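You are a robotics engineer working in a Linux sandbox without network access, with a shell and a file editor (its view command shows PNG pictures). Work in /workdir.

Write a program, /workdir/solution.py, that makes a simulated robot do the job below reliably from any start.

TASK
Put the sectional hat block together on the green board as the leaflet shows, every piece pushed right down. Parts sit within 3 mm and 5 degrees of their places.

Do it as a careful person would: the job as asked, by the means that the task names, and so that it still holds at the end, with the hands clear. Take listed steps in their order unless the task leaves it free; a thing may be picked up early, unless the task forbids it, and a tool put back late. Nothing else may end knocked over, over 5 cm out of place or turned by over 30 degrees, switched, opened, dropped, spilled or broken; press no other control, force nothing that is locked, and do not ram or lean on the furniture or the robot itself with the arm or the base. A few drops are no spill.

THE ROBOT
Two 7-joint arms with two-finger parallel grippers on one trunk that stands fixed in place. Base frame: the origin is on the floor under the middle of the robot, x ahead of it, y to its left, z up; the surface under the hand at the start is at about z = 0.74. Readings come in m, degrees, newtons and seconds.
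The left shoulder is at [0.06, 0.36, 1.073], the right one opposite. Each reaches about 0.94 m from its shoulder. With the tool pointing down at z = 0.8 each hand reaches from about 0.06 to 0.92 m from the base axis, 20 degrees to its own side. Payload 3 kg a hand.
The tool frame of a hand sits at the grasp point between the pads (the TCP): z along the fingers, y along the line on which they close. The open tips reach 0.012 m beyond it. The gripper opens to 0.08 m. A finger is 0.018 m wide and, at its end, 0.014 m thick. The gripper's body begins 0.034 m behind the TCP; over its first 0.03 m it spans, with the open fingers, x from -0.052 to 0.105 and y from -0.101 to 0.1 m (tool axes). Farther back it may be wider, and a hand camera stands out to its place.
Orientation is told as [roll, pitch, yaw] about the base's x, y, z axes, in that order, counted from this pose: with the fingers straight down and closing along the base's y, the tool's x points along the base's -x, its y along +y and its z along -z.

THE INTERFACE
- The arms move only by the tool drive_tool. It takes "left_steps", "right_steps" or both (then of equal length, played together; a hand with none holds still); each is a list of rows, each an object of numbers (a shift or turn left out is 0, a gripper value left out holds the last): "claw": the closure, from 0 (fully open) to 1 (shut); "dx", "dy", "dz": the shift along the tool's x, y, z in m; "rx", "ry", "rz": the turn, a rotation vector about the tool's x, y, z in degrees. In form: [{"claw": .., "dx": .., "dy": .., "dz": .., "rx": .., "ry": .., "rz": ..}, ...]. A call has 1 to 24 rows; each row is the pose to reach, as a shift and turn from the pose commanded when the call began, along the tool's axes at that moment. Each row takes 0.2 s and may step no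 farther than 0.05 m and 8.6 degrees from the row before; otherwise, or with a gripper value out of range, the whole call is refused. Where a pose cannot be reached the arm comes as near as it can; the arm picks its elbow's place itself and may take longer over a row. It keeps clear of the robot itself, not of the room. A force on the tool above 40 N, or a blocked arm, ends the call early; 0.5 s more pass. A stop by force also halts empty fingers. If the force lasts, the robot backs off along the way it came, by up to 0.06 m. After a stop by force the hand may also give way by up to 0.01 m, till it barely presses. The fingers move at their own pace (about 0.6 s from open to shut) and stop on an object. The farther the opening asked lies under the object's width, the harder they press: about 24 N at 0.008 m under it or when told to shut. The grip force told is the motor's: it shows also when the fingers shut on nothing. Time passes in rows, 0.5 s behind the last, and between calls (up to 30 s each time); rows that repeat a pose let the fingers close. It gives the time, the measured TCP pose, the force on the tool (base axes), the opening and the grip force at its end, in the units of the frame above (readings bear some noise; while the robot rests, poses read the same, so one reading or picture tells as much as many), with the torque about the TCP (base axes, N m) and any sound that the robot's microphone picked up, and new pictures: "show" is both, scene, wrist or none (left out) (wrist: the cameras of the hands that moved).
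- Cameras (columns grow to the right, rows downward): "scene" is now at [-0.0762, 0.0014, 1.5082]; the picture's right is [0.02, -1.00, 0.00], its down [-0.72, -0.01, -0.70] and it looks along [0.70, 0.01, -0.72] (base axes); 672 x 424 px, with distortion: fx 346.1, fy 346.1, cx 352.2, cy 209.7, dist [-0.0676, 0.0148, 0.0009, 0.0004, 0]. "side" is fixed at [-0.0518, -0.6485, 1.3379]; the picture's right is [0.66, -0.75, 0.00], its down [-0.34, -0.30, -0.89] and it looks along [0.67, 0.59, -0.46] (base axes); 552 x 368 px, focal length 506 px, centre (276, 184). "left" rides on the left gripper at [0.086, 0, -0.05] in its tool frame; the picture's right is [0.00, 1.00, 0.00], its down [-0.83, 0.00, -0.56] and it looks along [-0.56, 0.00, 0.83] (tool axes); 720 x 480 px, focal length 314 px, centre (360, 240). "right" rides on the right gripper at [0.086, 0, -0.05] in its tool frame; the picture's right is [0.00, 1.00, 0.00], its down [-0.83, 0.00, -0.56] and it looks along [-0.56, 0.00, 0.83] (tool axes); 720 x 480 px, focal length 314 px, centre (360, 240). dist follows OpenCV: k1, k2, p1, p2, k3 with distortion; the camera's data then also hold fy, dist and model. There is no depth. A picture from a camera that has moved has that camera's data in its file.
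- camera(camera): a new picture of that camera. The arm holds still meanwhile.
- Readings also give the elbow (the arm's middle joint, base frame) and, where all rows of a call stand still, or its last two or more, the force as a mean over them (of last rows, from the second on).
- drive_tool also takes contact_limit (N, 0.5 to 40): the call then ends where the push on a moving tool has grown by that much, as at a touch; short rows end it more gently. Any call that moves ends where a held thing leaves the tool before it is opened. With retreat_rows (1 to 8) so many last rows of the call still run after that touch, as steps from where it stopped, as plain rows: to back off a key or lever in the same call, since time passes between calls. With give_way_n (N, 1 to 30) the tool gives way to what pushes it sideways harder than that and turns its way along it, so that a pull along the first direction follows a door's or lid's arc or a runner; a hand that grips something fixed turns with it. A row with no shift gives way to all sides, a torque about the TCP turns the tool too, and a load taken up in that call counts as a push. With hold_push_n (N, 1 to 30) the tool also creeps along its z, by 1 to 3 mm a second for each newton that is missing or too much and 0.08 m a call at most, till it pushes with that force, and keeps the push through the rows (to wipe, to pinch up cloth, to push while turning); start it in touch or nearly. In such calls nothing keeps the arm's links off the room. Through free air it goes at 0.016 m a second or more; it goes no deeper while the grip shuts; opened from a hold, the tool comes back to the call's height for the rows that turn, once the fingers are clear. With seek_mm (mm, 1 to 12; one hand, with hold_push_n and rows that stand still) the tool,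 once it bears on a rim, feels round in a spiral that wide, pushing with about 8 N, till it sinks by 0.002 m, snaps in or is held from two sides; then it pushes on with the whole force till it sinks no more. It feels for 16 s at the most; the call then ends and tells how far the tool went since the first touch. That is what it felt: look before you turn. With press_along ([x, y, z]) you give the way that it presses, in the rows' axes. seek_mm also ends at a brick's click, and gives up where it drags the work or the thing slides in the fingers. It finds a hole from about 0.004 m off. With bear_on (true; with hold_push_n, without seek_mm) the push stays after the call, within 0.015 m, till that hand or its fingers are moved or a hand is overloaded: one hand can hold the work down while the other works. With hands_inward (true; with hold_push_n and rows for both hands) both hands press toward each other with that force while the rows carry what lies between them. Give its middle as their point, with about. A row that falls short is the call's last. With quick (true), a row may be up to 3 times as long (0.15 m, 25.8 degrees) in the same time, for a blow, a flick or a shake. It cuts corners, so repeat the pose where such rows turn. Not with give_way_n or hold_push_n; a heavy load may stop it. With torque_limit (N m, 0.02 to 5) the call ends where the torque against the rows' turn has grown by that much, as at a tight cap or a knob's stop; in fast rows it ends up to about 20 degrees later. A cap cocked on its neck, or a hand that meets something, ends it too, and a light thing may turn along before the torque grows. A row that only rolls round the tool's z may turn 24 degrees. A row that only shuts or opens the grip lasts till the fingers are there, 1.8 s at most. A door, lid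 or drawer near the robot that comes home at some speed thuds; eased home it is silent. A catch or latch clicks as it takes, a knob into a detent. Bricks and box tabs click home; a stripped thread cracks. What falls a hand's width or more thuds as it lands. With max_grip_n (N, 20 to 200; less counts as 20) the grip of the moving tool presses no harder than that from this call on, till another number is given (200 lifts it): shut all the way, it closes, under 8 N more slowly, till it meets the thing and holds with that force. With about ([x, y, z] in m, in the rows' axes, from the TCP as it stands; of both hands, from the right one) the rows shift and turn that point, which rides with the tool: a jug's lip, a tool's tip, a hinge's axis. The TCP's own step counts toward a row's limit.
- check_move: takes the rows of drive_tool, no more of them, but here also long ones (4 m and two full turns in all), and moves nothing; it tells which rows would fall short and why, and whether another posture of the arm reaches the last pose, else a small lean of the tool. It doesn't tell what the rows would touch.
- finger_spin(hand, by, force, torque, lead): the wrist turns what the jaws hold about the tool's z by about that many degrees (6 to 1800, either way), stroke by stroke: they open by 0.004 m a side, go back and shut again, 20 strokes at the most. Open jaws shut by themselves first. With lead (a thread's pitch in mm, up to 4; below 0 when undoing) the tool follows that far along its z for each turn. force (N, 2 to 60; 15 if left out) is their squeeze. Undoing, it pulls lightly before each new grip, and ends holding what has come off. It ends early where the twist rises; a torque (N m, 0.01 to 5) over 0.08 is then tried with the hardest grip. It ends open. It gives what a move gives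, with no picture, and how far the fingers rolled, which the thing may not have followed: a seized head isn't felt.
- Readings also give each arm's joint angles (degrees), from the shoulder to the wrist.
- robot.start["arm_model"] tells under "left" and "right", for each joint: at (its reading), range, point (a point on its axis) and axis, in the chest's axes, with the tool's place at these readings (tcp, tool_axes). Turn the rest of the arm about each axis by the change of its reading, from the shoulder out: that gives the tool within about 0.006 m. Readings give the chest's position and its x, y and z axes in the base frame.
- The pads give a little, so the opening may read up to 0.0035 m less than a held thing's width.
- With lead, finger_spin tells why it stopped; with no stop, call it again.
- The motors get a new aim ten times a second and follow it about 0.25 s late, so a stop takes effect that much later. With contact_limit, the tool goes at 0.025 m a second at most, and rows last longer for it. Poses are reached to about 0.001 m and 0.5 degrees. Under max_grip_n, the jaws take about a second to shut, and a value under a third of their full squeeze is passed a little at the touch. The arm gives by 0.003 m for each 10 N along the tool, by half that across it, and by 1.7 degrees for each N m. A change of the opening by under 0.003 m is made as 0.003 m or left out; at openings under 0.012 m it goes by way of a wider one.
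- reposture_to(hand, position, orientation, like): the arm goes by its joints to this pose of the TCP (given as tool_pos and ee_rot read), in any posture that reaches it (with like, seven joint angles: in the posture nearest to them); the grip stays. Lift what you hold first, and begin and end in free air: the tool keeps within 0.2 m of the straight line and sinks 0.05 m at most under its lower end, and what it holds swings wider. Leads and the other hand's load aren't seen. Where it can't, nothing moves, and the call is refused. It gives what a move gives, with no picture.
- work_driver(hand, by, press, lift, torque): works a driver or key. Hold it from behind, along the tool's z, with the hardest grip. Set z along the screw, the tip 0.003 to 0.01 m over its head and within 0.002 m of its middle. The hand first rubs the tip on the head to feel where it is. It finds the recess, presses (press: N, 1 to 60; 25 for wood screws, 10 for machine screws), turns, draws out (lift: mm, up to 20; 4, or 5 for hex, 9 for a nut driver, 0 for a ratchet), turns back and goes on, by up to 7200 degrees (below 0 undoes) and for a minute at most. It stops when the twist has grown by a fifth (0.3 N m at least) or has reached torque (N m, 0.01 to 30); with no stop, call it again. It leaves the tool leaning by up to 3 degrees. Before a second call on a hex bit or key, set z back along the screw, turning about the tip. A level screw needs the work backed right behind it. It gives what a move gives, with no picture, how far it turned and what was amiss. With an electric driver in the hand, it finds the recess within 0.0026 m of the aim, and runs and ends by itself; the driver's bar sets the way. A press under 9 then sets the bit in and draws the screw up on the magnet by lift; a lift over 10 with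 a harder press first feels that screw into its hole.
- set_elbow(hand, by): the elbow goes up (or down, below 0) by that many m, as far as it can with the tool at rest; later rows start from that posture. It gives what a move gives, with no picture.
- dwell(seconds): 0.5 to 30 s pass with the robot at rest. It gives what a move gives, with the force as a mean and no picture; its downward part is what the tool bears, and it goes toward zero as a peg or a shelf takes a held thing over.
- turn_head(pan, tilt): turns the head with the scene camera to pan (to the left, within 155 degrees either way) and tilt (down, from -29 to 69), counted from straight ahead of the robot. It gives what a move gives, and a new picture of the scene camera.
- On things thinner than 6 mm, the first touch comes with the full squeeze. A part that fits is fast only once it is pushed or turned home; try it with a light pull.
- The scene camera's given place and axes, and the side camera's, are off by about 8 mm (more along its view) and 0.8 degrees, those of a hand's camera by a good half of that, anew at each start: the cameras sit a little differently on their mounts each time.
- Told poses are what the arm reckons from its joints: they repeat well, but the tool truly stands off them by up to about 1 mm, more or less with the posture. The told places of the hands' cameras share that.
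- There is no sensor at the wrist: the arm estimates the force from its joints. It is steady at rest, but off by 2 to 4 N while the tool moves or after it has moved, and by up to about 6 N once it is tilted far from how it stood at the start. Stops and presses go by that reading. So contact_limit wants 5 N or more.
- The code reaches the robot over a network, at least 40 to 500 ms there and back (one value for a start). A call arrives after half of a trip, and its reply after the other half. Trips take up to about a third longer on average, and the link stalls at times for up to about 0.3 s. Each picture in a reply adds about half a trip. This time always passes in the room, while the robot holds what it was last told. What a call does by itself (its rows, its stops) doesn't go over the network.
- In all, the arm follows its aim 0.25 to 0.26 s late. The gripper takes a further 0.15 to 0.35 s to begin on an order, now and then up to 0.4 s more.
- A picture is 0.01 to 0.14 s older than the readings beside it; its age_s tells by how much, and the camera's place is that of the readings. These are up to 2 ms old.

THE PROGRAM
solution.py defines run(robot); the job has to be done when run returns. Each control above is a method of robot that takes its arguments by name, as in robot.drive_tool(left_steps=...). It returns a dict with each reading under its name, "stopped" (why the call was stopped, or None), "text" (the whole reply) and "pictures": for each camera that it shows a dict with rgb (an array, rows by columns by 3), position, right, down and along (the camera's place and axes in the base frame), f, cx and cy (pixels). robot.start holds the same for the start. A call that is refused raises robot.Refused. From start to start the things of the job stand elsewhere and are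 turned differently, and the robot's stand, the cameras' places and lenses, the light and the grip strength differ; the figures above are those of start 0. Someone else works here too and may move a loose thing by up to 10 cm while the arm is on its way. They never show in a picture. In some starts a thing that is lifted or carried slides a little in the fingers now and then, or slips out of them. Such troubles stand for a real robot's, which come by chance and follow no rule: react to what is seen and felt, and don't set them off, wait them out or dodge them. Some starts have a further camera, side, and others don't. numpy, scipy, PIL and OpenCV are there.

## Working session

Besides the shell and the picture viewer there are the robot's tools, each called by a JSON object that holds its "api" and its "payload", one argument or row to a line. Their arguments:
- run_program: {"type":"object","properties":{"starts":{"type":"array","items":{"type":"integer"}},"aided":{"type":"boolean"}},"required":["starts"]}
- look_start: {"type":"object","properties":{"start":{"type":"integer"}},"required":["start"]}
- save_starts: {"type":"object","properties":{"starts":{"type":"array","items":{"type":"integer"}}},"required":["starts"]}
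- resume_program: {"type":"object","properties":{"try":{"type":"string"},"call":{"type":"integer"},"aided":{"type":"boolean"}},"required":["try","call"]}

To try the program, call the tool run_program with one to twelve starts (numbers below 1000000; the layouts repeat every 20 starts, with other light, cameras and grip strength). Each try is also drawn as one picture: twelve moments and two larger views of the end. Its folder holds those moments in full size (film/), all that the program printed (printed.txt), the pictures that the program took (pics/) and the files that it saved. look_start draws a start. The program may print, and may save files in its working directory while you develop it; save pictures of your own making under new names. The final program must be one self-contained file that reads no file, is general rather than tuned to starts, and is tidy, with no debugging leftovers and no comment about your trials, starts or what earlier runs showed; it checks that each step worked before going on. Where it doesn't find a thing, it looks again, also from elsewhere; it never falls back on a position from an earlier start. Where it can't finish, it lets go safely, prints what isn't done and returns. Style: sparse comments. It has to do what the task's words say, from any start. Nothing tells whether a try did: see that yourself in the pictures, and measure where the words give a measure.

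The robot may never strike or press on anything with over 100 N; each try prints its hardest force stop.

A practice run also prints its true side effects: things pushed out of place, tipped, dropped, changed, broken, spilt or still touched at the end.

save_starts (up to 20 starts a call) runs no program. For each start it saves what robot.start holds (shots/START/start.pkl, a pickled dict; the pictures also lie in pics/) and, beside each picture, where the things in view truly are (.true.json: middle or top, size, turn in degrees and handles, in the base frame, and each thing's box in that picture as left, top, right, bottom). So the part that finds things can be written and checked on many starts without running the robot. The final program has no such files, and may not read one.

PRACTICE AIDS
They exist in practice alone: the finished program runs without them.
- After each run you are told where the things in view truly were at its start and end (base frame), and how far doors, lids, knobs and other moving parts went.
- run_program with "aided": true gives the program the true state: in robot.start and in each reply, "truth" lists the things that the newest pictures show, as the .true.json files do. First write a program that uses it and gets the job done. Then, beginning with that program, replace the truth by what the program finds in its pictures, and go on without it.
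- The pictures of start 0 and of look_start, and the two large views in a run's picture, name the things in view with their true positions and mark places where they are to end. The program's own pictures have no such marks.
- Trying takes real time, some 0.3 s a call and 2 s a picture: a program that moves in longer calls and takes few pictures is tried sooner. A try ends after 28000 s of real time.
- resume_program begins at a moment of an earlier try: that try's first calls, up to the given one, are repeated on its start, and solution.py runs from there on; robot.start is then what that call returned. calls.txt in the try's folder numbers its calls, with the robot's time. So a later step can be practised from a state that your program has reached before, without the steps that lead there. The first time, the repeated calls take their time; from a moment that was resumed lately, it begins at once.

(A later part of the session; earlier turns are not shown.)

{"api": "run_program", "payload": {
  "starts": [160,164,166,167,168,171]
}}

```text
start 160: the program ran to its end; ended at 1208 s after 587 calls; force stops 0; side effects: none; picture: runs/058_start160/film.png
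truly, at the start (base frame, m): long brim piece middle [0.616, 0.214, 0.752], turned -2.0 degrees; short brim piece middle [0.69, 0.3, 0.752], turned 90.0 degrees; crown end piece middle [0.602, -0.195, 0.777], turned -95.0 degrees; crown side piece middle [0.723, -0.164, 0.777], turned -88.0 degrees; sizing slip middle [0.64, -0.362, 0.782], turned -90.0 degrees; long brim piece middle [0.69, 0.38, 0.752], turned 0.0 degrees; short brim piece middle [0.713, 0.47, 0.752], turned 95.0 degrees; crown end piece middle [0.628, -0.292, 0.777], turned -81.0 degrees; crown side piece middle [0.769, -0.34, 0.777], turned -111.0 degrees; sizing slip middle [0.64, -0.398, 0.782], turned -90.0 degrees; crown wedge middle [0.656, -0.471, 0.777], turned 7.0 degrees; slip holder middle [0.64, -0.38, 0.751], turned -90.0 degrees; leaflet middle [0.938, 0.209, 0.873], turned -89.0 degrees
truly, at the end (base frame, m): long brim piece middle [0.606, 0.02, 0.77], turned 90.0 degrees; short brim piece middle [0.692, -0.077, 0.77], turned -90.0 degrees; crown end piece middle [0.692, -0.039, 0.795], turned -90.0 degrees; crown side piece middle [0.739, 0.021, 0.795], turned -90.0 degrees; sizing slip middle [0.693, 0.047, 0.795], turned 90.0 degrees; long brim piece middle [0.778, 0.02, 0.77], turned -90.0 degrees; short brim piece middle [0.692, 0.118, 0.77], turned 90.0 degrees; crown end piece middle [0.692, 0.079, 0.795], turned 90.0 degrees; crown side piece middle [0.645, 0.021, 0.795], turned 90.0 degrees; sizing slip middle [0.692, -0.006, 0.795], turned -90.0 degrees; crown wedge middle [0.693, 0.02, 0.795], turned -90.0 degrees; yellow felt flower middle [0.605, 0.58, 0.746], turned -67.0 degrees; slip holder middle [0.64, -0.38, 0.751], turned -90.0 degrees; red felt flower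 middle [0.605, 0.665, 0.746], turned -90.0 degrees; blue felt flower middle [0.69, 0.58, 0.746], turned -21.0 degrees
Looking again: the long brim piece slipped out of the fingers.
Looking again: the long brim piece is no longer in its place.
Looking again: the long brim piece slipped out of the fingers.
Looking again: the crown end piece slipped out of the fingers.
Looking again: the crown side piece slipped out of the fingers.
Looking again: the crown side piece slipped out of the fingers.
Looking again: the crown wedge slipped out of the fingers.
The hat block is together.

start 164: the program ran to its end; ended at 1502 s after 730 calls; force stops 0; side effects: none; picture: runs/058_start164/film.png
truly, at the start (base frame, m): long brim piece middle [0.609, 0.163, 0.752], turned 0.0 degrees; short brim piece middle [0.59, 0.25, 0.752], turned 90.0 degrees; crown end piece middle [0.515, -0.246, 0.777], turned -93.0 degrees; crown side piece middle [0.662, -0.228, 0.777], turned -105.0 degrees; sizing slip middle [0.541, -0.438, 0.782], turned -114.0 degrees; long brim piece middle [0.586, 0.342, 0.752], turned 2.0 degrees; short brim piece middle [0.621, 0.43, 0.752], turned 87.0 degrees; crown end piece middle [0.524, -0.329, 0.777], turned -96.0 degrees; crown side piece middle [0.671, -0.445, 0.777], turned -91.0 degrees; sizing slip middle [0.527, -0.47, 0.782], turned -114.0 degrees; crown wedge middle [0.662, -0.365, 0.777], turned 16.0 degrees; slip holder middle [0.534, -0.454, 0.751], turned -114.0 degrees; leaflet middle [0.826, -0.32, 0.873], turned 90.0 degrees; leaflet middle [0.835, 0.169, 0.873], turned -86.0 degrees
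truly, at the end (base frame, m): long brim piece middle [0.506, -0.03, 0.77], turned 90.0 degrees; short brim piece middle [0.592, 0.067, 0.77], turned 90.0 degrees; crown end piece middle [0.592, 0.029, 0.795], turned 90.0 degrees; crown side piece middle [0.639, -0.031, 0.795], turned -90.0 degrees; sizing slip middle [0.59, -0.057, 0.795], turned -90.0 degrees; long brim piece middle [0.678, -0.03, 0.77], turned -90.0 degrees; short brim piece middle [0.592, -0.128, 0.77], turned -90.0 degrees; crown end piece middle [0.592, -0.09, 0.795], turned -90.0 degrees; crown side piece middle [0.546, -0.03, 0.795], turned 90.0 degrees; sizing slip middle [0.592, -0.004, 0.795], turned 90.0 degrees; crown wedge middle [0.593, -0.031, 0.795], turned 90.0 degrees; yellow felt flower middle [0.505, 0.53, 0.746], turned -67.0 degrees; slip holder middle [0.534, -0.454, 0.751], turned -114.0 degrees; red felt flower middle [0.505, 0.615, 0.746], turned -90.0 degrees; blue felt flower middle [0.59, 0.53, 0.746], turned -21.0 degrees; pink felt flower middle [0.59, 0.615, 0.746], turned -44.0 degrees
Looking again: the long brim piece is no longer in its place.
Looking again: the long brim piece slipped out of the fingers.
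Looking again: the crown end piece slipped out of the fingers.
Looking again: the crown side piece slipped out of the fingers.
Looking again: the crown wedge slipped out of the fingers.
Looking again: the right hand did not get through: out of reach.
Looking again: the sizing slip slipped out of the fingers.
Looking again: the sizing slip slipped out of the fingers.
Looking again: the sizing slip slipped out of the fingers.
The hat block is together.

start 166: the program ran to its end; ended at 898 s after 437 calls; force stops 0; side effects: none; picture: runs/058_start166/film.png
truly, at the start (base frame, m): long brim piece middle [0.64, 0.27, 0.752], turned 0.0 degrees; short brim piece middle [0.64, 0.35, 0.752], turned 90.0 degrees; crown end piece middle [0.61, -0.143, 0.777], turned -94.0 degrees; crown side piece middle [0.732, -0.151, 0.777], turned -39.0 degrees; sizing slip middle [0.566, -0.324, 0.782], turned -95.0 degrees; long brim piece middle [0.651, 0.465, 0.752], turned 10.0 degrees; short brim piece middle [0.449, 0.44, 0.752], turned -94.0 degrees; crown end piece middle [0.5, -0.237, 0.777], turned -77.0 degrees; crown side piece middle [0.642, -0.263, 0.777], turned -100.0 degrees; sizing slip middle [0.563, -0.36, 0.782], turned -95.0 degrees; crown wedge middle [0.618, -0.427, 0.777], turned -172.0 degrees; slip holder middle [0.564, -0.342, 0.751], turned -95.0 degrees; leaflet middle [0.876, -0.22, 0.873], turned 90.0 degrees; leaflet middle [0.882, 0.278, 0.873], turned -86.0 degrees
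truly, at the end (base frame, m): long brim piece middle [0.556, 0.07, 0.77], turned 90.0 degrees; short brim piece middle [0.642, -0.027, 0.77], turned -90.0 degrees; crown end piece middle [0.643, 0.011, 0.795], turned -90.0 degrees; crown side piece middle [0.595, 0.07, 0.795], turned 90.0 degrees; sizing slip middle [0.64, 0.043, 0.795], turned -90.0 degrees; long brim piece middle [0.728, 0.07, 0.77], turned -90.0 degrees; short brim piece middle [0.643, 0.167, 0.77], turned 90.0 degrees; crown end piece middle [0.642, 0.129, 0.795], turned 90.0 degrees; crown side piece middle [0.689, 0.07, 0.795], turned -90.0 degrees; sizing slip middle [0.64, 0.096, 0.795], turned 90.0 degrees; crown wedge middle [0.642, 0.07, 0.795], turned -90.0 degrees; slip holder middle [0.564, -0.342, 0.751], turned -95.0 degrees; yellow felt flower middle [0.555, 0.63, 0.746], turned -67.0 degrees; red felt flower middle [0.555, 0.715, 0.746], turned -90.0 degrees; blue felt flower middle [0.64, 0.63, 0.746], turned -21.0 degrees
truly, parts that move: iron heat dial turns from 0 (shut) to 270 (open) degrees: 0 at the start, 0 to 0 on the way, 0 at the end
Looking again: the long brim piece slipped out of the fingers.
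Looking again: the short brim piece slipped out of the fingers.
The hat block is together.

start 167: the program ran to its end; ended at 1940 s after 766 calls; force stops 0; side effects: none; picture: runs/058_start167/film.png
truly, at the start (base frame, m): long brim piece middle [0.678, 0.215, 0.752], turned -2.0 degrees; short brim piece middle [0.69, 0.3, 0.752], turned 90.0 degrees; crown end piece middle [0.554, -0.147, 0.777], turned 64.0 degrees; crown side piece middle [0.736, -0.164, 0.777], turned -96.0 degrees; sizing slip middle [0.591, -0.374, 0.782], turned -61.0 degrees; long brim piece middle [0.69, 0.38, 0.752], turned 0.0 degrees; short brim piece middle [0.646, 0.481, 0.752], turned 105.0 degrees; crown end piece middle [0.66, -0.261, 0.777], turned -93.0 degrees; crown side piece middle [0.746, -0.395, 0.777], turned 11.0 degrees; sizing slip middle [0.608, -0.405, 0.782], turned -61.0 degrees; crown wedge middle [0.783, -0.242, 0.777], turned -90.0 degrees; slip holder middle [0.599, -0.39, 0.751], turned -61.0 degrees; leaflet middle [0.926, -0.27, 0.873], turned 90.0 degrees
truly, at the end (base frame, m): long brim piece middle [0.606, 0.02, 0.77], turned 90.0 degrees; short brim piece middle [0.692, 0.117, 0.77], turned 90.0 degrees; crown end piece middle [0.692, -0.04, 0.795], turned -90.0 degrees; crown side piece middle [0.739, 0.019, 0.795], turned -90.0 degrees; sizing slip middle [0.691, -0.007, 0.795], turned -90.0 degrees; long brim piece middle [0.778, 0.02, 0.77], turned -90.0 degrees; short brim piece middle [0.692, -0.077, 0.77], turned -91.0 degrees; crown end piece middle [0.692, 0.079, 0.795], turned 90.0 degrees; crown side piece middle [0.645, 0.019, 0.795], turned 90.0 degrees; sizing slip middle [0.69, 0.045,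 0.795], turned 90.0 degrees; crown wedge middle [0.692, 0.019, 0.795], turned -90.0 degrees; slip holder middle [0.6, -0.39, 0.751], turned -62.0 degrees; yellow felt flower middle [0.605, 0.58, 0.746], turned -67.0 degrees; red felt flower middle [0.605, 0.665, 0.746], turned -90.0 degrees; blue felt flower middle [0.69, 0.58, 0.746], turned -21.0 degrees
Looking again: the long brim piece slipped out of the fingers.
Looking again: the short brim piece slipped out of the fingers.
Looking again: the short brim piece is no longer in its place.
Looking again: the crown end piece slipped out of the fingers.
Looking again: the crown side piece slipped out of the fingers.
Looking again: the crown wedge slipped out of the fingers.
Looking again: the crown wedge slipped out of the fingers.
Looking again: the sizing slip slipped out of the fingers.
Looking again: the sizing slip slipped out of the fingers.
The hat block is together.

start 168: the program ran to its end; ended at 1434 s after 713 calls; force stops 0; side effects: none; picture: runs/058_start168/film.png
truly, at the start (base frame, m): long brim piece middle [0.577, 0.219, 0.752], turned 1.0 degrees; short brim piece middle [0.59, 0.3, 0.752], turned 90.0 degrees; crown end piece middle [0.557, -0.186, 0.777], turned 116.0 degrees; crown side piece middle [0.68, -0.204, 0.777], turned -101.0 degrees; sizing slip middle [0.486, -0.388, 0.782], turned -90.0 degrees; long brim piece middle [0.572, 0.394, 0.752], turned 2.0 degrees; short brim piece middle [0.49, 0.489, 0.752], turned 83.0 degrees; crown end piece middle [0.558, -0.289, 0.777], turned -89.0 degrees; crown side piece middle [0.63, -0.39, 0.777], turned -142.0 degrees; sizing slip middle [0.486, -0.424, 0.782], turned -90.0 degrees; crown wedge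 middle [0.68, -0.301, 0.777], turned -96.0 degrees; leaflet middle [0.848, 0.184, 0.873], turned -90.0 degrees; slip holder middle [0.486, -0.406, 0.751], turned -90.0 degrees; leaflet middle [0.826, -0.27, 0.873], turned 90.0 degrees
truly, at the end (base frame, m): long brim piece middle [0.678, 0.02, 0.77], turned -90.0 degrees; short brim piece middle [0.592, -0.077, 0.77], turned -90.0 degrees; crown end piece middle [0.592, -0.04, 0.795], turned -90.0 degrees; crown side piece middle [0.545, 0.02, 0.795], turned 90.0 degrees; sizing slip middle [0.594, -0.006, 0.795], turned -90.0 degrees; long brim piece middle [0.506, 0.02, 0.77], turned 90.0 degrees; short brim piece middle [0.592, 0.117, 0.77], turned 90.0 degrees; crown end piece middle [0.592, 0.079, 0.795], turned 90.0 degrees; crown side piece middle [0.639, 0.02, 0.795], turned -90.0 degrees; sizing slip middle [0.594, 0.046, 0.795], turned 90.0 degrees; crown wedge middle [0.592, 0.02, 0.795], turned 90.0 degrees; slip holder middle [0.486, -0.406, 0.751], turned -90.0 degrees; yellow felt flower middle [0.505, 0.58, 0.746], turned -67.0 degrees; red felt flower middle [0.505, 0.665, 0.746], turned -90.0 degrees; blue felt flower middle [0.59, 0.58, 0.746], turned -21.0 degrees; pink felt flower middle [0.59, 0.665, 0.746], turned -44.0 degrees
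Looking again: the long brim piece is no longer in its place.
Looking again: the long brim piece slipped out of the fingers.
Looking again: the crown end piece slipped out of the fingers.
Looking again: the crown side piece slipped out of the fingers.
Looking again: the crown wedge slipped out of the fingers.
Looking again: the sizing slip slipped out of the fingers.
Looking again: the sizing slip slipped out of the fingers.
Looking again: the sizing slip slipped out of the fingers.
The hat block is together.

start 171: the program ran to its end; ended at 1092 s after 499 calls; force stops 0; side effects: none; picture: runs/058_start171/film.png
truly, at the start (base frame, m): long brim piece middle [0.69, 0.17, 0.752], turned 0.0 degrees; short brim piece middle [0.69, 0.25, 0.752], turned 90.0 degrees; crown end piece middle [0.642, -0.232, 0.777], turned -86.0 degrees; crown side piece middle [0.777, -0.264, 0.777], turned -93.0 degrees; sizing slip middle [0.621, -0.417, 0.782], turned -82.0 degrees; long brim piece middle [0.69, 0.33, 0.752], turned 0.0 degrees; short brim piece middle [0.631, 0.414, 0.752], turned 91.0 degrees; crown end piece middle [0.497, -0.335, 0.777], turned 86.0 degrees; crown side piece middle [0.708, -0.338, 0.777], turned -155.0 degrees; sizing slip middle [0.626, -0.453, 0.782], turned -82.0 degrees; crown wedge middle [0.655, -0.522, 0.777], turned 146.0 degrees; leaflet middle [0.928, 0.192, 0.873], turned -85.0 degrees; gilt press button middle [0.77, 0.505, 0.747], turned -90.0 degrees
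truly, at the end (base frame, m): long brim piece middle [0.606, -0.03, 0.77], turned 90.0 degrees; short brim piece middle [0.692, -0.128, 0.77], turned -90.0 degrees; crown end piece middle [0.692, -0.089, 0.795], turned -90.0 degrees; crown side piece middle [0.645, -0.03, 0.795], turned 90.0 degrees; sizing slip middle [0.693, -0.056, 0.795], turned -90.0 degrees; long brim piece middle [0.778, -0.03, 0.77], turned -90.0 degrees; short brim piece middle [0.692, 0.067, 0.77], turned 90.0 degrees; crown end piece middle [0.692, 0.029, 0.795], turned 90.0 degrees; crown side piece middle [0.739, -0.03, 0.795], turned -90.0 degrees; sizing slip middle [0.694, -0.004, 0.795], turned 90.0 degrees; crown wedge middle [0.693, -0.03, 0.795], turned -90.0 degrees; yellow felt flower middle [0.605, 0.53, 0.746], turned -67.0 degrees; slip holder middle [0.624, -0.435, 0.751], turned -82.0 degrees; red felt flower middle [0.605, 0.615, 0.746], turned -90.0 degrees; blue felt flower middle [0.69, 0.53, 0.746], turned -21.0 degrees
Looking again: the long brim piece slipped out of the fingers.
Looking again: the short brim piece is no longer in its place.
Looking again: the crown end piece slipped out of the fingers.
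Looking again: the crown wedge slipped out of the fingers.
The hat block is together.
```

```bash
cd /workdir && python strip.py && cp solution.py final_v4.py && wc -l solution.py && awk 'length>120' solution.py | wc -l && grep -n "log(\|open(\|truth\|pickle\|traceback\|describe\|self.found\|INJECT" solution.py; sed -n 1,30p solution.py
```

```text
undefined set()
unused set() set()
1897 lines; longest 120
1896 solution.py
0
458:# The band of redness, log((R + 15) / (G + 15)) with the table as grey, that each wood shows at these levels of R.
468:    tint = np.log((red + 15) / (green + 15))
521:    grey = np.log(view.sample(view.rgb.mean(2), pixels) + 20)
567:    ridge = -150 * gaussian_filter1d(np.log(colours.mean(2) + 30), 3.2, axis=1, order=2)
"""Builds the sectional hat block on its board with two arms and their hand cameras."""
from collections import Counter, namedtuple
from contextlib import suppress
from itertools import permutations, product

import cv2
import numpy as np
from scipy.ndimage import gaussian_filter1d
from scipy.optimize import least_squares
from scipy.spatial import ConvexHull
from scipy.spatial.transform import Rotation

TABLE_Z = 0.74
BOARD_HEIGHT = 0.018
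CROWN_AXES = (0.074, 0.088)
BRIM_AXES = (0.117, 0.131)
CROWN_HEIGHT = 0.075
BRIM_HEIGHT = 0.024
SLOT_FLOOR = 0.005
FLAT = (0.006, 0.006, 0.0004, 0.1, 0.1, 5)
NUDGED = (0.003, 0.003, 0.002, 2, 2, 3)
FREE = (0.005, 0.005, 0.005, 5, 5, 5)
SEATED = (0.002, 0.002, 0.0003, 0.1, 0.1, 2)
UP = np.array([0.0, 0.0, 1.0])
TOOL_DOWN = np.diag([-1.0, 1.0, -1.0, 1.0])


# Rigid poses are 4 x 4 matrices; lengths are in m and angles in degrees.

def shift(x=0.0, y=0.0, z=0.0):
```

{"api": "run_program", "payload": {
  "starts": [180,181,182,183,184,185,186,187,188,189]
}}

```text
start 180: the program ran to its end; ended at 872 s after 410 calls; force stops 0; side effects: none; picture: runs/059_start180/film.png
truly, at the start (base frame, m): long brim piece middle [0.616, 0.214, 0.752], turned -2.0 degrees; short brim piece middle [0.69, 0.3, 0.752], turned 90.0 degrees; crown end piece middle [0.602, -0.195, 0.777], turned -95.0 degrees; crown side piece middle [0.723, -0.164, 0.777], turned -88.0 degrees; sizing slip middle [0.64, -0.362, 0.782], turned -90.0 degrees; long brim piece middle [0.69, 0.38, 0.752], turned 0.0 degrees; short brim piece middle [0.713, 0.47, 0.752], turned 95.0 degrees; crown end piece middle [0.628, -0.292, 0.777], turned -81.0 degrees; crown side piece middle [0.769, -0.34, 0.777], turned -111.0 degrees; sizing slip middle [0.64, -0.398, 0.782], turned -90.0 degrees; crown wedge middle [0.656, -0.471, 0.777], turned 7.0 degrees; slip holder middle [0.64, -0.38, 0.751], turned -90.0 degrees; leaflet middle [0.938, 0.209, 0.873], turned -89.0 degrees; leaflet middle [0.926, -0.27, 0.873], turned 90.0 degrees
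truly, at the end (base frame, m): long brim piece middle [0.606, 0.02, 0.77], turned 90.0 degrees; short brim piece middle [0.692, 0.117, 0.77], turned 90.0 degrees; crown end piece middle [0.692, 0.079, 0.795], turned 90.0 degrees; crown side piece middle [0.739, 0.021, 0.795], turned -90.0 degrees; sizing slip middle [0.694, 0.047, 0.795], turned 90.0 degrees; long brim piece middle [0.778, 0.02, 0.77], turned -90.0 degrees; short brim piece middle [0.693, -0.077, 0.77], turned -90.0 degrees; crown end piece middle [0.692, -0.039, 0.795], turned -90.0 degrees; crown side piece middle [0.645, 0.02, 0.795], turned 90.0 degrees; sizing slip middle [0.691, -0.006, 0.795], turned -90.0 degrees; crown wedge middle [0.693, 0.02, 0.795], turned -90.0 degrees; yellow felt flower middle [0.605, 0.58, 0.746], turned -67.0 degrees; slip holder middle [0.64, -0.38, 0.751], turned -90.0 degrees; red felt flower middle [0.605, 0.665, 0.746], turned -90.0 degrees; blue felt flower middle [0.69, 0.58, 0.746], turned -21.0 degrees
Looking again: the crown end piece is no longer in its place.
The hat block is together.

start 181: the program ran to its end; ended at 678 s after 381 calls; force stops 0; side effects: none; picture: runs/059_start181/film.png
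truly, at the start (base frame, m): long brim piece middle [0.59, 0.17, 0.752], turned 0.0 degrees; short brim piece middle [0.59, 0.25, 0.752], turned 90.0 degrees; crown end piece middle [0.543, -0.234, 0.777], turned -88.0 degrees; crown side piece middle [0.66, -0.254, 0.777], turned 83.0 degrees; sizing slip middle [0.521, -0.413, 0.782], turned -87.0 degrees; long brim piece middle [0.574, 0.333, 0.752], turned 1.0 degrees; short brim piece middle [0.621, 0.436, 0.752], turned 86.0 degrees; crown end piece middle [0.52, -0.329, 0.777], turned -104.0 degrees; crown side piece middle [0.619, -0.514, 0.777], turned 73.0 degrees; sizing slip middle [0.522, -0.449, 0.782], turned -87.0 degrees; crown wedge middle [0.655, -0.349, 0.777], turned -108.0 degrees; slip holder middle [0.521, -0.431, 0.751], turned -87.0 degrees; leaflet middle [0.826, -0.32, 0.873], turned 90.0 degrees; leaflet middle [0.832, 0.179, 0.873], turned -89.0 degrees
truly, at the end (base frame, m): long brim piece middle [0.678, -0.03, 0.77], turned -90.0 degrees; short brim piece middle [0.592, 0.067, 0.77], turned 90.0 degrees; crown end piece middle [0.592, -0.09, 0.795], turned -90.0 degrees; crown side piece middle [0.545, -0.03, 0.795], turned 90.0 degrees; sizing slip middle [0.592, -0.004, 0.795], turned 90.0 degrees; long brim piece middle [0.506, -0.03, 0.77], turned 90.0 degrees; short brim piece middle [0.592, -0.127, 0.77], turned -90.0 degrees; crown end piece middle [0.592, 0.028, 0.795], turned 90.0 degrees; crown side piece middle [0.639, -0.03, 0.795], turned -90.0 degrees; sizing slip middle [0.59, -0.057, 0.795], turned -90.0 degrees; crown wedge middle [0.593, -0.03, 0.795], turned -90.0 degrees; yellow felt flower middle [0.505, 0.53, 0.746], turned -67.0 degrees; slip holder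 middle [0.521, -0.431, 0.751], turned -87.0 degrees; red felt flower middle [0.505, 0.615, 0.746], turned -90.0 degrees; blue felt flower middle [0.59, 0.53, 0.746], turned -21.0 degrees; pink felt flower middle [0.59, 0.615, 0.746], turned -44.0 degrees
Looking again: the short brim piece is no longer in its place.
The hat block is together.

start 182: the program ran to its end; ended at 1040 s after 531 calls; force stops 0; side effects: none; picture: runs/059_start182/film.png
truly, at the start (base frame, m): long brim piece middle [0.632, 0.058, 0.752], turned 0.0 degrees; short brim piece middle [0.685, 0.138, 0.752], turned 90.0 degrees; crown end piece middle [0.559, -0.337, 0.777], turned -91.0 degrees; crown side piece middle [0.695, -0.323, 0.777], turned -86.0 degrees; sizing slip middle [0.594, -0.536, 0.782], turned -111.0 degrees; long brim piece middle [0.644, 0.232, 0.752], turned 2.0 degrees; short brim piece middle [0.614, 0.324, 0.752], turned 84.0 degrees; crown end piece middle [0.584, -0.434, 0.777], turned -77.0 degrees; crown side piece middle [0.717, -0.596, 0.777], turned -153.0 degrees; sizing slip middle [0.581, -0.569, 0.782], turned -111.0 degrees; crown wedge middle [0.702, -0.425, 0.777], turned -100.0 degrees; leaflet middle [0.883, 0.085, 0.873], turned -90.0 degrees
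truly, at the end (base frame, m): long brim piece middle [0.728, -0.13, 0.77], turned -90.0 degrees; short brim piece middle [0.642, -0.033, 0.77], turned 90.0 degrees; crown end piece middle [0.642, -0.19, 0.795], turned -90.0 degrees; crown side piece middle [0.689, -0.131, 0.795], turned -90.0 degrees; sizing slip middle [0.642, -0.104, 0.795], turned 90.0 degrees; long brim piece middle [0.556, -0.13, 0.77], turned 90.0 degrees; short brim piece middle [0.642, -0.228, 0.77], turned -90.0 degrees; crown end piece middle [0.641, -0.071, 0.795], turned 90.0 degrees; crown side piece middle [0.595, -0.131, 0.795], turned 90.0 degrees; sizing slip middle [0.64, -0.157, 0.795], turned -90.0 degrees; crown wedge middle [0.643, -0.131, 0.795], turned 90.0 degrees; red felt flower middle [0.555, 0.515, 0.746], turned -90.0 degrees; yellow felt flower middle [0.555, 0.43, 0.746], turned -67.0 degrees; slip holder middle [0.588, -0.552, 0.751], turned -111.0 degrees; pink felt flower middle [0.64, 0.515, 0.746], turned -44.0 degrees; blue felt flower middle [0.64, 0.43, 0.746], turned -21.0 degrees
truly, parts that move: iron heat dial turns from 0 (shut) to 270 (open) degrees: 0 at the start, 0 to 0 on the way, 0 at the end
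Looking again: the short brim piece slipped out of the fingers.
Looking again: the short brim piece is no longer in its place.
Looking again: the short brim piece slipped out of the fingers.
Looking again: the crown wedge slipped out of the fingers.
Looking again: the sizing slip slipped out of the fingers.
The hat block is together.

start 183: the program ran to its end; ended at 849 s after 428 calls; force stops 0; side effects: none; picture: runs/059_start183/film.png
truly, at the start (base frame, m): long brim piece middle [0.69, 0.22, 0.752], turned 0.0 degrees; short brim piece middle [0.69, 0.3, 0.752], turned 90.0 degrees; crown end piece middle [0.6, -0.159, 0.777], turned 129.0 degrees; crown side piece middle [0.75, -0.199, 0.777], turned -85.0 degrees; sizing slip middle [0.52, -0.385, 0.782], turned -67.0 degrees; long brim piece middle [0.69, 0.38, 0.752], turned 0.0 degrees; short brim piece middle [0.674, 0.469, 0.752], turned 94.0 degrees; crown end piece middle [0.62, -0.289, 0.777], turned -80.0 degrees; crown side piece middle [0.754, -0.28, 0.777], turned 30.0 degrees; sizing slip middle [0.534, -0.418, 0.782], turned -67.0 degrees; crown wedge middle [0.766, -0.42, 0.777], turned 93.0 degrees; slip holder middle [0.527, -0.402, 0.751], turned -67.0 degrees; leaflet middle [0.926, -0.27, 0.873], turned 90.0 degrees; leaflet middle [0.925, 0.207, 0.873], turned -85.0 degrees
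truly, at the end (base frame, m): long brim piece middle [0.777, 0.02, 0.77], turned -90.0 degrees; short brim piece middle [0.692, -0.078, 0.77], turned -90.0 degrees; crown end piece middle [0.692, -0.039, 0.795], turned -90.0 degrees; crown side piece middle [0.739, 0.02, 0.795], turned -90.0 degrees; sizing slip middle [0.694, 0.047, 0.795], turned 90.0 degrees; long brim piece middle [0.606, 0.02, 0.77], turned 90.0 degrees; short brim piece middle [0.692, 0.117, 0.77], turned 90.0 degrees; crown end piece middle [0.692, 0.079, 0.795], turned 90.0 degrees; crown side piece middle [0.645, 0.02, 0.795], turned 90.0 degrees; sizing slip middle [0.69, -0.006, 0.795], turned -90.0 degrees; crown wedge middle [0.693, 0.02, 0.795], turned 90.0 degrees; slip holder middle [0.527, -0.402, 0.751], turned -67.0 degrees; yellow felt flower middle [0.605, 0.58, 0.746], turned -67.0 degrees; red felt flower middle [0.605, 0.665, 0.746], turned -90.0 degrees; blue felt flower middle [0.69, 0.58, 0.746], turned -21.0 degrees
truly, parts that move: iron heat dial turns from 0 (shut) to 270 (open) degrees: 0 at the start, 0 to 0 on the way, 0 at the end
Looking again: the long brim piece is no longer in its place.
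Looking again: the crown wedge sits askew in the fingers.
The hat block is together.

start 184: the program ran to its end; ended at 715 s after 383 calls; force stops 0; side effects: none; picture: runs/059_start184/film.png
truly, at the start (base frame, m): long brim piece middle [0.609, 0.163, 0.752], turned 0.0 degrees; short brim piece middle [0.59, 0.25, 0.752], turned 90.0 degrees; crown end piece middle [0.515, -0.246, 0.777], turned -93.0 degrees; crown side piece middle [0.662, -0.228, 0.777], turned -105.0 degrees; sizing slip middle [0.541, -0.438, 0.782], turned -114.0 degrees; long brim piece middle [0.586, 0.342, 0.752], turned 2.0 degrees; short brim piece middle [0.621, 0.43, 0.752], turned 87.0 degrees; crown end piece middle [0.524, -0.329, 0.777], turned -96.0 degrees; crown side piece middle [0.671, -0.445, 0.777], turned -91.0 degrees; sizing slip middle [0.527, -0.47, 0.782], turned -114.0 degrees; crown wedge middle [0.662, -0.365, 0.777], turned 16.0 degrees; leaflet middle [0.835, 0.169, 0.873], turned -86.0 degrees; slip holder middle [0.534, -0.454, 0.751], turned -114.0 degrees; grooved post middle [0.995, 0.105, 0.816], turned 0.0 degrees; leaflet middle [0.826, -0.32, 0.873], turned 90.0 degrees
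truly, at the end (base frame, m): long brim piece middle [0.678, -0.03, 0.77], turned -90.0 degrees; short brim piece middle [0.592, 0.067, 0.77], turned 90.0 degrees; crown end piece middle [0.592, -0.089, 0.795], turned -90.0 degrees; crown side piece middle [0.639, -0.03, 0.795], turned -90.0 degrees; sizing slip middle [0.594, -0.004, 0.795], turned 90.0 degrees; long brim piece middle [0.506, -0.03, 0.77], turned 90.0 degrees; short brim piece middle [0.592, -0.128, 0.77], turned -90.0 degrees; crown end piece middle [0.592, 0.029, 0.795], turned 90.0 degrees; crown side piece middle [0.545, -0.03, 0.795], turned 90.0 degrees; sizing slip middle [0.59, -0.056, 0.795], turned -90.0 degrees; crown wedge middle [0.592, -0.03, 0.795], turned 90.0 degrees; yellow felt flower middle [0.505, 0.53, 0.746], turned -67.0 degrees; slip holder middle [0.534, -0.454, 0.751], turned -114.0 degrees; red felt flower middle [0.505, 0.615, 0.746], turned -90.0 degrees; blue felt flower middle [0.59, 0.53, 0.746], turned -21.0 degrees; pink felt flower middle [0.59, 0.615, 0.746], turned -44.0 degrees
The hat block is together.

start 185: the program ran to its end; ended at 791 s after 433 calls; force stops 0; side effects: none; picture: runs/059_start185/film.png
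truly, at the start (base frame, m): long brim piece middle [0.612, 0.115, 0.752], turned 0.0 degrees; short brim piece middle [0.59, 0.2, 0.752], turned 90.0 degrees; crown end piece middle [0.523, -0.281, 0.777], turned -105.0 degrees; crown side piece middle [0.681, -0.281, 0.777], turned -89.0 degrees; sizing slip middle [0.528, -0.509, 0.782], turned -104.0 degrees; long brim piece middle [0.59, 0.28, 0.752], turned 0.0 degrees; short brim piece middle [0.518, 0.371, 0.752], turned 90.0 degrees; crown end piece middle [0.54, -0.395, 0.777], turned -87.0 degrees; crown side piece middle [0.677, -0.476, 0.777], turned -76.0 degrees; sizing slip middle [0.52, -0.544, 0.782], turned -104.0 degrees; crown wedge middle [0.672, -0.378, 0.777], turned -178.0 degrees; slip holder middle [0.524, -0.526, 0.751], turned -104.0 degrees; leaflet middle [0.831, 0.107, 0.873], turned -89.0 degrees; leaflet middle [0.826, -0.37, 0.873], turned 90.0 degrees
truly, at the end (base frame, m): long brim piece middle [0.506, -0.08, 0.77], turned 90.0 degrees; short brim piece middle [0.592, -0.176, 0.77], turned -90.0 degrees; crown end piece middle [0.592, -0.138, 0.795], turned -90.0 degrees; crown side piece middle [0.545, -0.08, 0.795], turned 90.0 degrees; sizing slip middle [0.594, -0.054, 0.795], turned 90.0 degrees; long brim piece middle [0.678, -0.08, 0.77], turned -90.0 degrees; short brim piece middle [0.592, 0.017, 0.77], turned 89.0 degrees; crown end piece middle [0.592, -0.02, 0.795], turned 90.0 degrees; crown side piece middle [0.639, -0.08, 0.795], turned -90.0 degrees; sizing slip middle [0.594, -0.106, 0.795], turned -90.0 degrees; crown wedge middle [0.592, -0.08, 0.795], turned -90.0 degrees; yellow felt flower middle [0.505, 0.48, 0.746], turned -67.0 degrees; slip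 holder middle [0.524, -0.526, 0.751], turned -104.0 degrees; red felt flower middle [0.505, 0.565, 0.746], turned -90.0 degrees; blue felt flower middle [0.59, 0.48, 0.746], turned -21.0 degrees; pink felt flower middle [0.59, 0.565, 0.746], turned -44.0 degrees
The hat block is together.

start 186: the program ran to its end; ended at 693 s after 366 calls; force stops 0; side effects: none; picture: runs/059_start186/film.png
truly, at the start (base frame, m): long brim piece middle [0.64, 0.27, 0.752], turned 0.0 degrees; short brim piece middle [0.64, 0.35, 0.752], turned 90.0 degrees; crown end piece middle [0.61, -0.143, 0.777], turned -94.0 degrees; crown side piece middle [0.732, -0.151, 0.777], turned -39.0 degrees; sizing slip middle [0.566, -0.324, 0.782], turned -95.0 degrees; long brim piece middle [0.651, 0.465, 0.752], turned 10.0 degrees; short brim piece middle [0.449, 0.44, 0.752], turned -94.0 degrees; crown end piece middle [0.5, -0.237, 0.777], turned -77.0 degrees; crown side piece middle [0.642, -0.263, 0.777], turned -100.0 degrees; sizing slip middle [0.563, -0.359, 0.782], turned -95.0 degrees; crown wedge middle [0.618, -0.427, 0.777], turned -172.0 degrees; slip holder middle [0.565, -0.342, 0.751], turned -95.0 degrees; leaflet middle [0.881, 0.278, 0.873], turned -86.0 degrees
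truly, at the end (base frame, m): long brim piece middle [0.556, 0.07, 0.77], turned 90.0 degrees; short brim piece middle [0.642, -0.027, 0.77], turned -90.0 degrees; crown end piece middle [0.643, 0.011, 0.795], turned -90.0 degrees; crown side piece middle [0.595, 0.071, 0.795], turned 90.0 degrees; sizing slip middle [0.641, 0.044, 0.795], turned -90.0 degrees; long brim piece middle [0.728, 0.07, 0.77], turned -90.0 degrees; short brim piece middle [0.642, 0.167, 0.77], turned 90.0 degrees; crown end piece middle [0.642, 0.129, 0.795], turned 90.0 degrees; crown side piece middle [0.689, 0.07, 0.795], turned -90.0 degrees; sizing slip middle [0.642, 0.097, 0.795], turned 90.0 degrees; crown wedge middle [0.643, 0.071, 0.795], turned -90.0 degrees; slip holder middle [0.565, -0.342, 0.751], turned -95.0 degrees; yellow felt flower middle [0.555, 0.63, 0.746], turned -67.0 degrees; red felt flower middle [0.555, 0.715, 0.746], turned -90.0 degrees; blue felt flower middle [0.64, 0.63, 0.746], turned -21.0 degrees
truly, parts that move: iron heat dial turns from 0 (shut) to 270 (open) degrees: 0 at the start, 0 to 0 on the way, 0 at the end
The hat block is together.

start 187: the program ran to its end; ended at 735 s after 365 calls; force stops 0; side effects: none; picture: runs/059_start187/film.png
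truly, at the start (base frame, m): long brim piece middle [0.678, 0.215, 0.752], turned -2.0 degrees; short brim piece middle [0.69, 0.3, 0.752], turned 90.0 degrees; crown end piece middle [0.554, -0.147, 0.777], turned 64.0 degrees; crown side piece middle [0.736, -0.164, 0.777], turned -96.0 degrees; sizing slip middle [0.591, -0.374, 0.782], turned -61.0 degrees; long brim piece middle [0.69, 0.38, 0.752], turned 0.0 degrees; short brim piece middle [0.646, 0.481, 0.752], turned 105.0 degrees; crown end piece middle [0.66, -0.261, 0.777], turned -93.0 degrees; crown side piece middle [0.746, -0.395, 0.777], turned 11.0 degrees; sizing slip middle [0.608, -0.405, 0.782], turned -61.0 degrees; crown wedge middle [0.783, -0.242, 0.777], turned -90.0 degrees; slip holder middle [0.599, -0.39, 0.751], turned -61.0 degrees; leaflet middle [0.933, 0.189, 0.873], turned -86.0 degrees; leaflet middle [0.926, -0.27, 0.873], turned 90.0 degrees
truly, at the end (base frame, m): long brim piece middle [0.606, 0.02, 0.77], turned 90.0 degrees; short brim piece middle [0.692, -0.077, 0.77], turned -90.0 degrees; crown end piece middle [0.692, -0.04, 0.795], turned -90.0 degrees; crown side piece middle [0.739, 0.02, 0.795], turned -90.0 degrees; sizing slip middle [0.694, 0.047, 0.795], turned 90.0 degrees; long brim piece middle [0.778, 0.02, 0.77], turned -90.0 degrees; short brim piece middle [0.692, 0.117, 0.77], turned 90.0 degrees; crown end piece middle [0.692, 0.079, 0.795], turned 90.0 degrees; crown side piece middle [0.645, 0.02, 0.795], turned 90.0 degrees; sizing slip middle [0.69, -0.006, 0.795], turned -90.0 degrees; crown wedge middle [0.692, 0.02, 0.795], turned -90.0 degrees; slip holder middle [0.599, -0.39, 0.751], turned -61.0 degrees; yellow felt flower middle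 [0.605, 0.58, 0.746], turned -67.0 degrees; red felt flower middle [0.605, 0.665, 0.746], turned -90.0 degrees; blue felt flower middle [0.69, 0.58, 0.746], turned -21.0 degrees
The hat block is together.

start 188: the program ran to its end; ended at 92 s after 47 calls; force stops 0; side effects: none; picture: runs/059_start188/film.png
truly, at the start (base frame, m): long brim piece middle [0.577, 0.219, 0.752], turned 1.0 degrees; short brim piece middle [0.59, 0.3, 0.752], turned 90.0 degrees; crown end piece middle [0.557, -0.186, 0.777], turned 116.0 degrees; crown side piece middle [0.68, -0.204, 0.777], turned -101.0 degrees; sizing slip middle [0.486, -0.388, 0.782], turned -90.0 degrees; long brim piece middle [0.572, 0.394, 0.752], turned 2.0 degrees; short brim piece middle [0.489, 0.489, 0.752], turned 83.0 degrees; crown end piece middle [0.558, -0.289, 0.777], turned -89.0 degrees; crown side piece middle [0.63, -0.39, 0.777], turned -142.0 degrees; sizing slip middle [0.486, -0.424, 0.782], turned -90.0 degrees; crown wedge middle [0.68, -0.3, 0.777], turned -96.0 degrees; leaflet middle [0.848, 0.184, 0.873], turned -90.0 degrees; slip holder middle [0.486, -0.406, 0.751], turned -90.0 degrees; grooved post middle [0.995, 0.155, 0.816], turned 0.0 degrees; gilt press button middle [0.67, 0.555, 0.747], turned -90.0 degrees
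truly, at the end (base frame, m): long brim piece middle [0.577, 0.219, 0.752], turned 1.0 degrees; short brim piece middle [0.59, 0.3, 0.752], turned 90.0 degrees; crown end piece middle [0.557, -0.186, 0.777], turned 116.0 degrees; crown side piece middle [0.68, -0.204, 0.777], turned -101.0 degrees; sizing slip middle [0.486, -0.388, 0.782], turned -90.0 degrees; long brim piece middle [0.572, 0.394, 0.752], turned 2.0 degrees; short brim piece middle [0.489, 0.489, 0.752], turned 83.0 degrees; crown end piece middle [0.558, -0.289, 0.777], turned -89.0 degrees; crown side piece middle [0.63, -0.39, 0.777], turned -142.0 degrees; sizing slip middle [0.486, -0.424, 0.782], turned -90.0 degrees; crown wedge middle [0.68, -0.3, 0.777], turned -96.0 degrees; slip holder middle [0.486, -0.406, 0.751], turned -90.0 degrees; yellow felt flower middle [0.505, 0.58, 0.746], turned -67.0 degrees; red felt flower middle [0.505, 0.665, 0.746], turned -90.0 degrees; blue felt flower middle [0.59, 0.58, 0.746], turned -21.0 degrees; pink felt flower middle [0.59, 0.665, 0.746], turned -44.0 degrees
Stopped: the board is nowhere to be seen.
Not in place: long brim piece, long brim piece, short brim piece, short brim piece, crown end piece, crown end piece, crown side piece, crown side piece, crown wedge, sizing slip, sizing slip.

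start 189: the program ran to its end; ended at 812 s after 396 calls; force stops 0; side effects: none; picture: runs/059_start189/film.png
truly, at the start (base frame, m): long brim piece middle [0.657, 0.263, 0.752], turned 174.0 degrees; short brim piece middle [0.69, 0.35, 0.752], turned 90.0 degrees; crown end piece middle [0.643, -0.126, 0.777], turned -94.0 degrees; crown side piece middle [0.762, -0.12, 0.777], turned -80.0 degrees; sizing slip middle [0.654, -0.362, 0.782], turned -66.0 degrees; long brim piece middle [0.69, 0.43, 0.752], turned 0.0 degrees; short brim piece middle [0.636, 0.523, 0.752], turned 96.0 degrees; crown end piece middle [0.615, -0.236, 0.777], turned -77.0 degrees; crown side piece middle [0.76, -0.287, 0.777], turned -92.0 degrees; sizing slip middle [0.669, -0.395, 0.782], turned -66.0 degrees; crown wedge middle [0.749, -0.207, 0.777], turned 24.0 degrees; slip holder middle [0.662, -0.378, 0.751], turned -66.0 degrees; leaflet middle [0.926, -0.22, 0.873], turned 90.0 degrees
truly, at the end (base frame, m): long brim piece middle [0.606, 0.07, 0.77], turned 90.0 degrees; short brim piece middle [0.692, -0.028, 0.77], turned -90.0 degrees; crown end piece middle [0.692, 0.129, 0.795], turned 90.0 degrees; crown side piece middle [0.645, 0.07, 0.795], turned 90.0 degrees; sizing slip middle [0.69, 0.096, 0.795], turned 90.0 degrees; long brim piece middle [0.778, 0.07, 0.77], turned -90.0 degrees; short brim piece middle [0.692, 0.167, 0.77], turned 90.0 degrees; crown end piece middle [0.693, 0.011, 0.795], turned -90.0 degrees; crown side piece middle [0.739, 0.07, 0.795], turned -90.0 degrees; sizing slip middle [0.69, 0.044, 0.795], turned -90.0 degrees; crown wedge middle [0.692, 0.07, 0.795], turned -90.0 degrees; yellow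 felt flower middle [0.605, 0.63, 0.746], turned -67.0 degrees; slip holder middle [0.662, -0.378, 0.751], turned -66.0 degrees; red felt flower middle [0.605, 0.715, 0.746], turned -90.0 degrees
truly, parts that move: iron heat dial turns from 0 (shut) to 270 (open) degrees: 0 at the start, 0 to 0 on the way, 0 at the end
Looking again: the long brim piece is no longer in its place.
The hat block is together.
```

```bash
cd /workdir && ls runs/059_start188/pics | grep png | tr '\n' ' '; cat src/c_view.py | sed -n 1,125p; sed -n '/^def search_board/,$p' src/d_fit.py | head -90; cat mont.py
```

```text
000_left.png 000_right.png 000_scene.png 000_side.png 006_scene.png 008_left.png 011_left.png 014_left.png 018_left.png 019_scene.png 023_left.png 025_left.png 028_left.png 030_left.png 031_scene.png 035_left.png 037_left.png 040_left.png 042_left.png 043_scene.png 047_left.png 049_left.png 052_left.png 056_left.png 
class View:
    """One picture with its camera; pose is the told one until a mount correction is put on."""

    def __init__(self, picture, mount=None, balance=1.0):
        self.rgb = (picture["rgb"] / balance).astype(np.float32)
        u, _, vt = np.linalg.svd(np.column_stack([picture[k] for k in ("right", "down", "along")]))
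        self.told = shift(*picture["position"])
        self.told[:3, :3] = u @ vt
        self.pose = self.told if mount is None else self.told @ mount
        self.focal = np.array([picture["f"], picture.get("fy", picture["f"])])
        self.centre = np.array([picture["cx"], picture["cy"]]) - 0.5
        self.radial = picture.get("dist", (0.0, 0.0))[:2]
        self.tool = None
        self.solids = []
        self.fingers = np.zeros(self.rgb.shape[:2], np.uint8)

    def project(self, points, pose=None):
        pose = self.pose if pose is None else pose
        local = (points - pose[:3, 3]) @ pose[:3, :3]
        ray = np.clip(local[..., :2] / np.maximum(local[..., 2:], 1e-3), -3, 3)
        r2 = (ray ** 2).sum(-1, keepdims=True)
        return ray * (1 + self.radial[0] * r2 + self.radial[1] * r2 ** 2) * self.focal + self.centre

    def sample(self, image, pixels):
        pixels = pixels.astype(np.float32)
        return cv2.remap(image, pixels[..., 0], pixels[..., 1], cv2.INTER_LINEAR, borderMode=cv2.BORDER_REPLICATE)

    def contains(self, pixels, margin=4):
        return ((pixels > margin) & (pixels < np.array(self.rgb.shape[1::-1]) - 1 - margin)).all(-1)

    def profiles(self, pixels, normals, steps):
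        """Colours along each normal, averaged over a short stretch of the edge."""
        along = np.stack([normals[:, 1], -normals[:, 0]], 1)[:, None]
        line = pixels[:, None] + steps[None, :, None] * normals[:, None]
        return sum(self.sample(self.rgb, line + k * along) for k in (-1.5, 0, 1.5)) / 3


# The band of redness, log((R + 15) / (G + 15)) with the table as grey, that each wood shows at these levels of R.
RED_LEVELS = (0, 30, 60, 150, 200, 255)
TINTS = {"light": ((0, 0.12, 0.12, 0.1, 0.06, 0.03), (0.1, 0.33, 0.27, 0.23, 0.19, 0.14)),
         "dark": ((0, 0.2, 0.2, 0.15, 0.11, 0.1), (0.1, 0.58, 0.5, 0.42, 0.35, 0.2)),
         "red": ((0, 0.4, 0.48, 0.42, 0.32, 0.25), (0.1, 1.0, 1.1, 0.9, 0.8, 0.7))}


def likeness(colours, wood):
    """How well colours fit a wood, from 0 to 1. Near black nothing can be told; glare may well be light wood."""
    red, green = colours[..., 0], colours[..., 1]
    tint = np.log((red + 15) / (green + 15))
    low, high = (np.interp(red, RED_LEVELS, band) for band in TINTS[wood])
    fit = np.clip(0.5 + np.minimum(tint - low, high - tint) / 0.05, 0, 1)
    fit = 0.3 + (fit - 0.3) * np.clip(np.minimum(red - 6, 250 - green) / 30, 0, 1)
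    return np.maximum(fit, np.clip((green - 165) / 50, 0, 0.75)) if wood == "light" else fit


def plane_grid(low, high, z, step):
    xs, ys = (np.arange(low[i], high[i], step) for i in (0, 1))
    return np.stack(np.meshgrid(xs, ys, [z], indexing="ij"), -1)[:, :, 0]


def best_peaks(response, trust, steps, reach):
    """Per row, the place and clearness (0 to 1) of the best local peak, near and trusted ones preferred."""
    left, mid, right, trust = response[:, :-2], response[:, 1:-1], response[:, 2:], trust[:, 1:-1]
    away = np.abs(steps[1:-1]) / np.reshape(reach, (-1, 1))
    merit = np.where((mid > left) & (mid >= right) & (away <= 1), trust * mid / (3 + mid) * (1 - 0.6 * away ** 2), 0)
    best = np.arange(len(mid)), merit.argmax(1)
    a, b, c = left[best], mid[best], right[best]
    fine = np.clip((a - c) / (2 * (a - 2 * b + c) - 1e-9), -0.5, 0.5)
    return steps[best[1] + 1] + fine * (steps[1] - steps[0]), (merit[best] > 0) * trust[best] * np.clip(b - 0.3, 0, 1)


def image_normals(view, points, tangents):
    pixels = view.project(points)
    along = unit(view.project(points + 1e-3 * tangents) - pixels)
    return pixels, np.stack([-along[:, 1], along[:, 0]], 1)


def board_lines():
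    """Points and directions on the white outline that is painted on the board."""
    points, tangents = [], []
    t = np.linspace(0, 2 * np.pi, 120, endpoint=False)
    for a, b in (CROWN_AXES, BRIM_AXES):
        points.append(np.c_[a * np.cos(t), b * np.sin(t)])
        tangents.append(np.c_[-a * np.sin(t), b * np.cos(t)])
    strokes = [((-0.06, y), (0.06, y), 20) for y in (-0.03, -0.023, 0.023, 0.03)]
    strokes += [((x, -0.017), (x, 0.017), 8) for x in (-0.018, 0.018)]
    for corner in np.array(list(product((-1, 1), repeat=2))) / np.sqrt(2):
        strokes.append((corner * np.add(CROWN_AXES, 0.005), corner * np.add(BRIM_AXES, -0.005), 8))
    for start, end, count in strokes:
        points.append(np.linspace(start, end, count))
        tangents.append(np.tile(np.subtract(end, start), (count, 1)))
    return tuple(np.pad(a, ((0, 0), (0, 1))) for a in (np.vstack(points), unit(np.vstack(tangents))))


LINE_POINTS, LINE_TANGENTS = board_lines()


def search_board(view, low, high, step=0.002):
    """Coarse pose of the board in one picture, and how well its white lines match there."""
    grid = plane_grid(np.subtract(low, 0.14), np.add(high, 0.14), TABLE_Z + BOARD_HEIGHT, step)
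    pixels = view.project(grid)
    grey = np.log(view.sample(view.rgb.mean(2), pixels) + 20)
    ridge = cv2.morphologyEx(grey, cv2.MORPH_TOPHAT, np.ones((7, 7), np.uint8))
    ridge = cv2.GaussianBlur(np.minimum(ridge, 0.4) * view.contains(pixels), (0, 0), 1.0)
    ridge += np.random.default_rng(0).normal(0, 0.01, ridge.shape).astype(np.float32)
    half = int(0.14 / step)
    best = (-1.0, None)
    for yaw in range(-90, 90, 4):
        stencil = np.zeros((2 * half + 1,) * 2, np.float32)
        cells = (apply(turn(z=yaw), LINE_POINTS)[:, :2] / step).round().astype(int) + half
        stencil[cells[:, 0], cells[:, 1]] = 1
        match = cv2.matchTemplate(ridge, cv2.GaussianBlur(stencil, (0, 0), 1.5), cv2.TM_CCOEFF_NORMED)
        _, score, _, (j, i) = cv2.minMaxLoc(match)
        if score > best[0]:
            best = (score, flat_pose(*grid[i + half, j + half], yaw))
    return best


def hidden(eye, points, solids):
    """Which points have one of the convex solids (planes, pose) between them and the eye."""
    blocked, rays = np.zeros(len(points), bool), points - eye
    for planes, pose in solids:
        enter, leave = chords(planes @ inverse(pose), eye, rays)
        blocked |= np.maximum(enter, 0) < np.minimum(leave, 1) - 0.002 / np.linalg.norm(rays, axis=1)
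    return blocked
import sys,cv2,numpy as np
def mont(ims,out,cols=2,rot=True,scale=1):
    ims=[cv2.resize(i[::-1,::-1] if rot else i,None,fx=scale,fy=scale,interpolation=cv2.INTER_CUBIC if scale>1 else cv2.INTER_AREA) for i in ims]
    h=max(i.shape[0] for i in ims); w=max(i.shape[1] for i in ims)
    rows=(len(ims)+cols-1)//cols
    M=np.zeros((rows*h,cols*w,3),np.uint8)
    for k,i in enumerate(ims):
        if i.ndim==2: i=np.dstack([i]*3)
        M[k//cols*h:k//cols*h+i.shape[0],k%cols*w:k%cols*w+i.shape[1]]=i
    cv2.imwrite(out,M)
if __name__=='__main__':
    mont([cv2.imread(f) for f in sys.argv[4:]],sys.argv[1],int(sys.argv[2]),True,float(sys.argv[3]))
```

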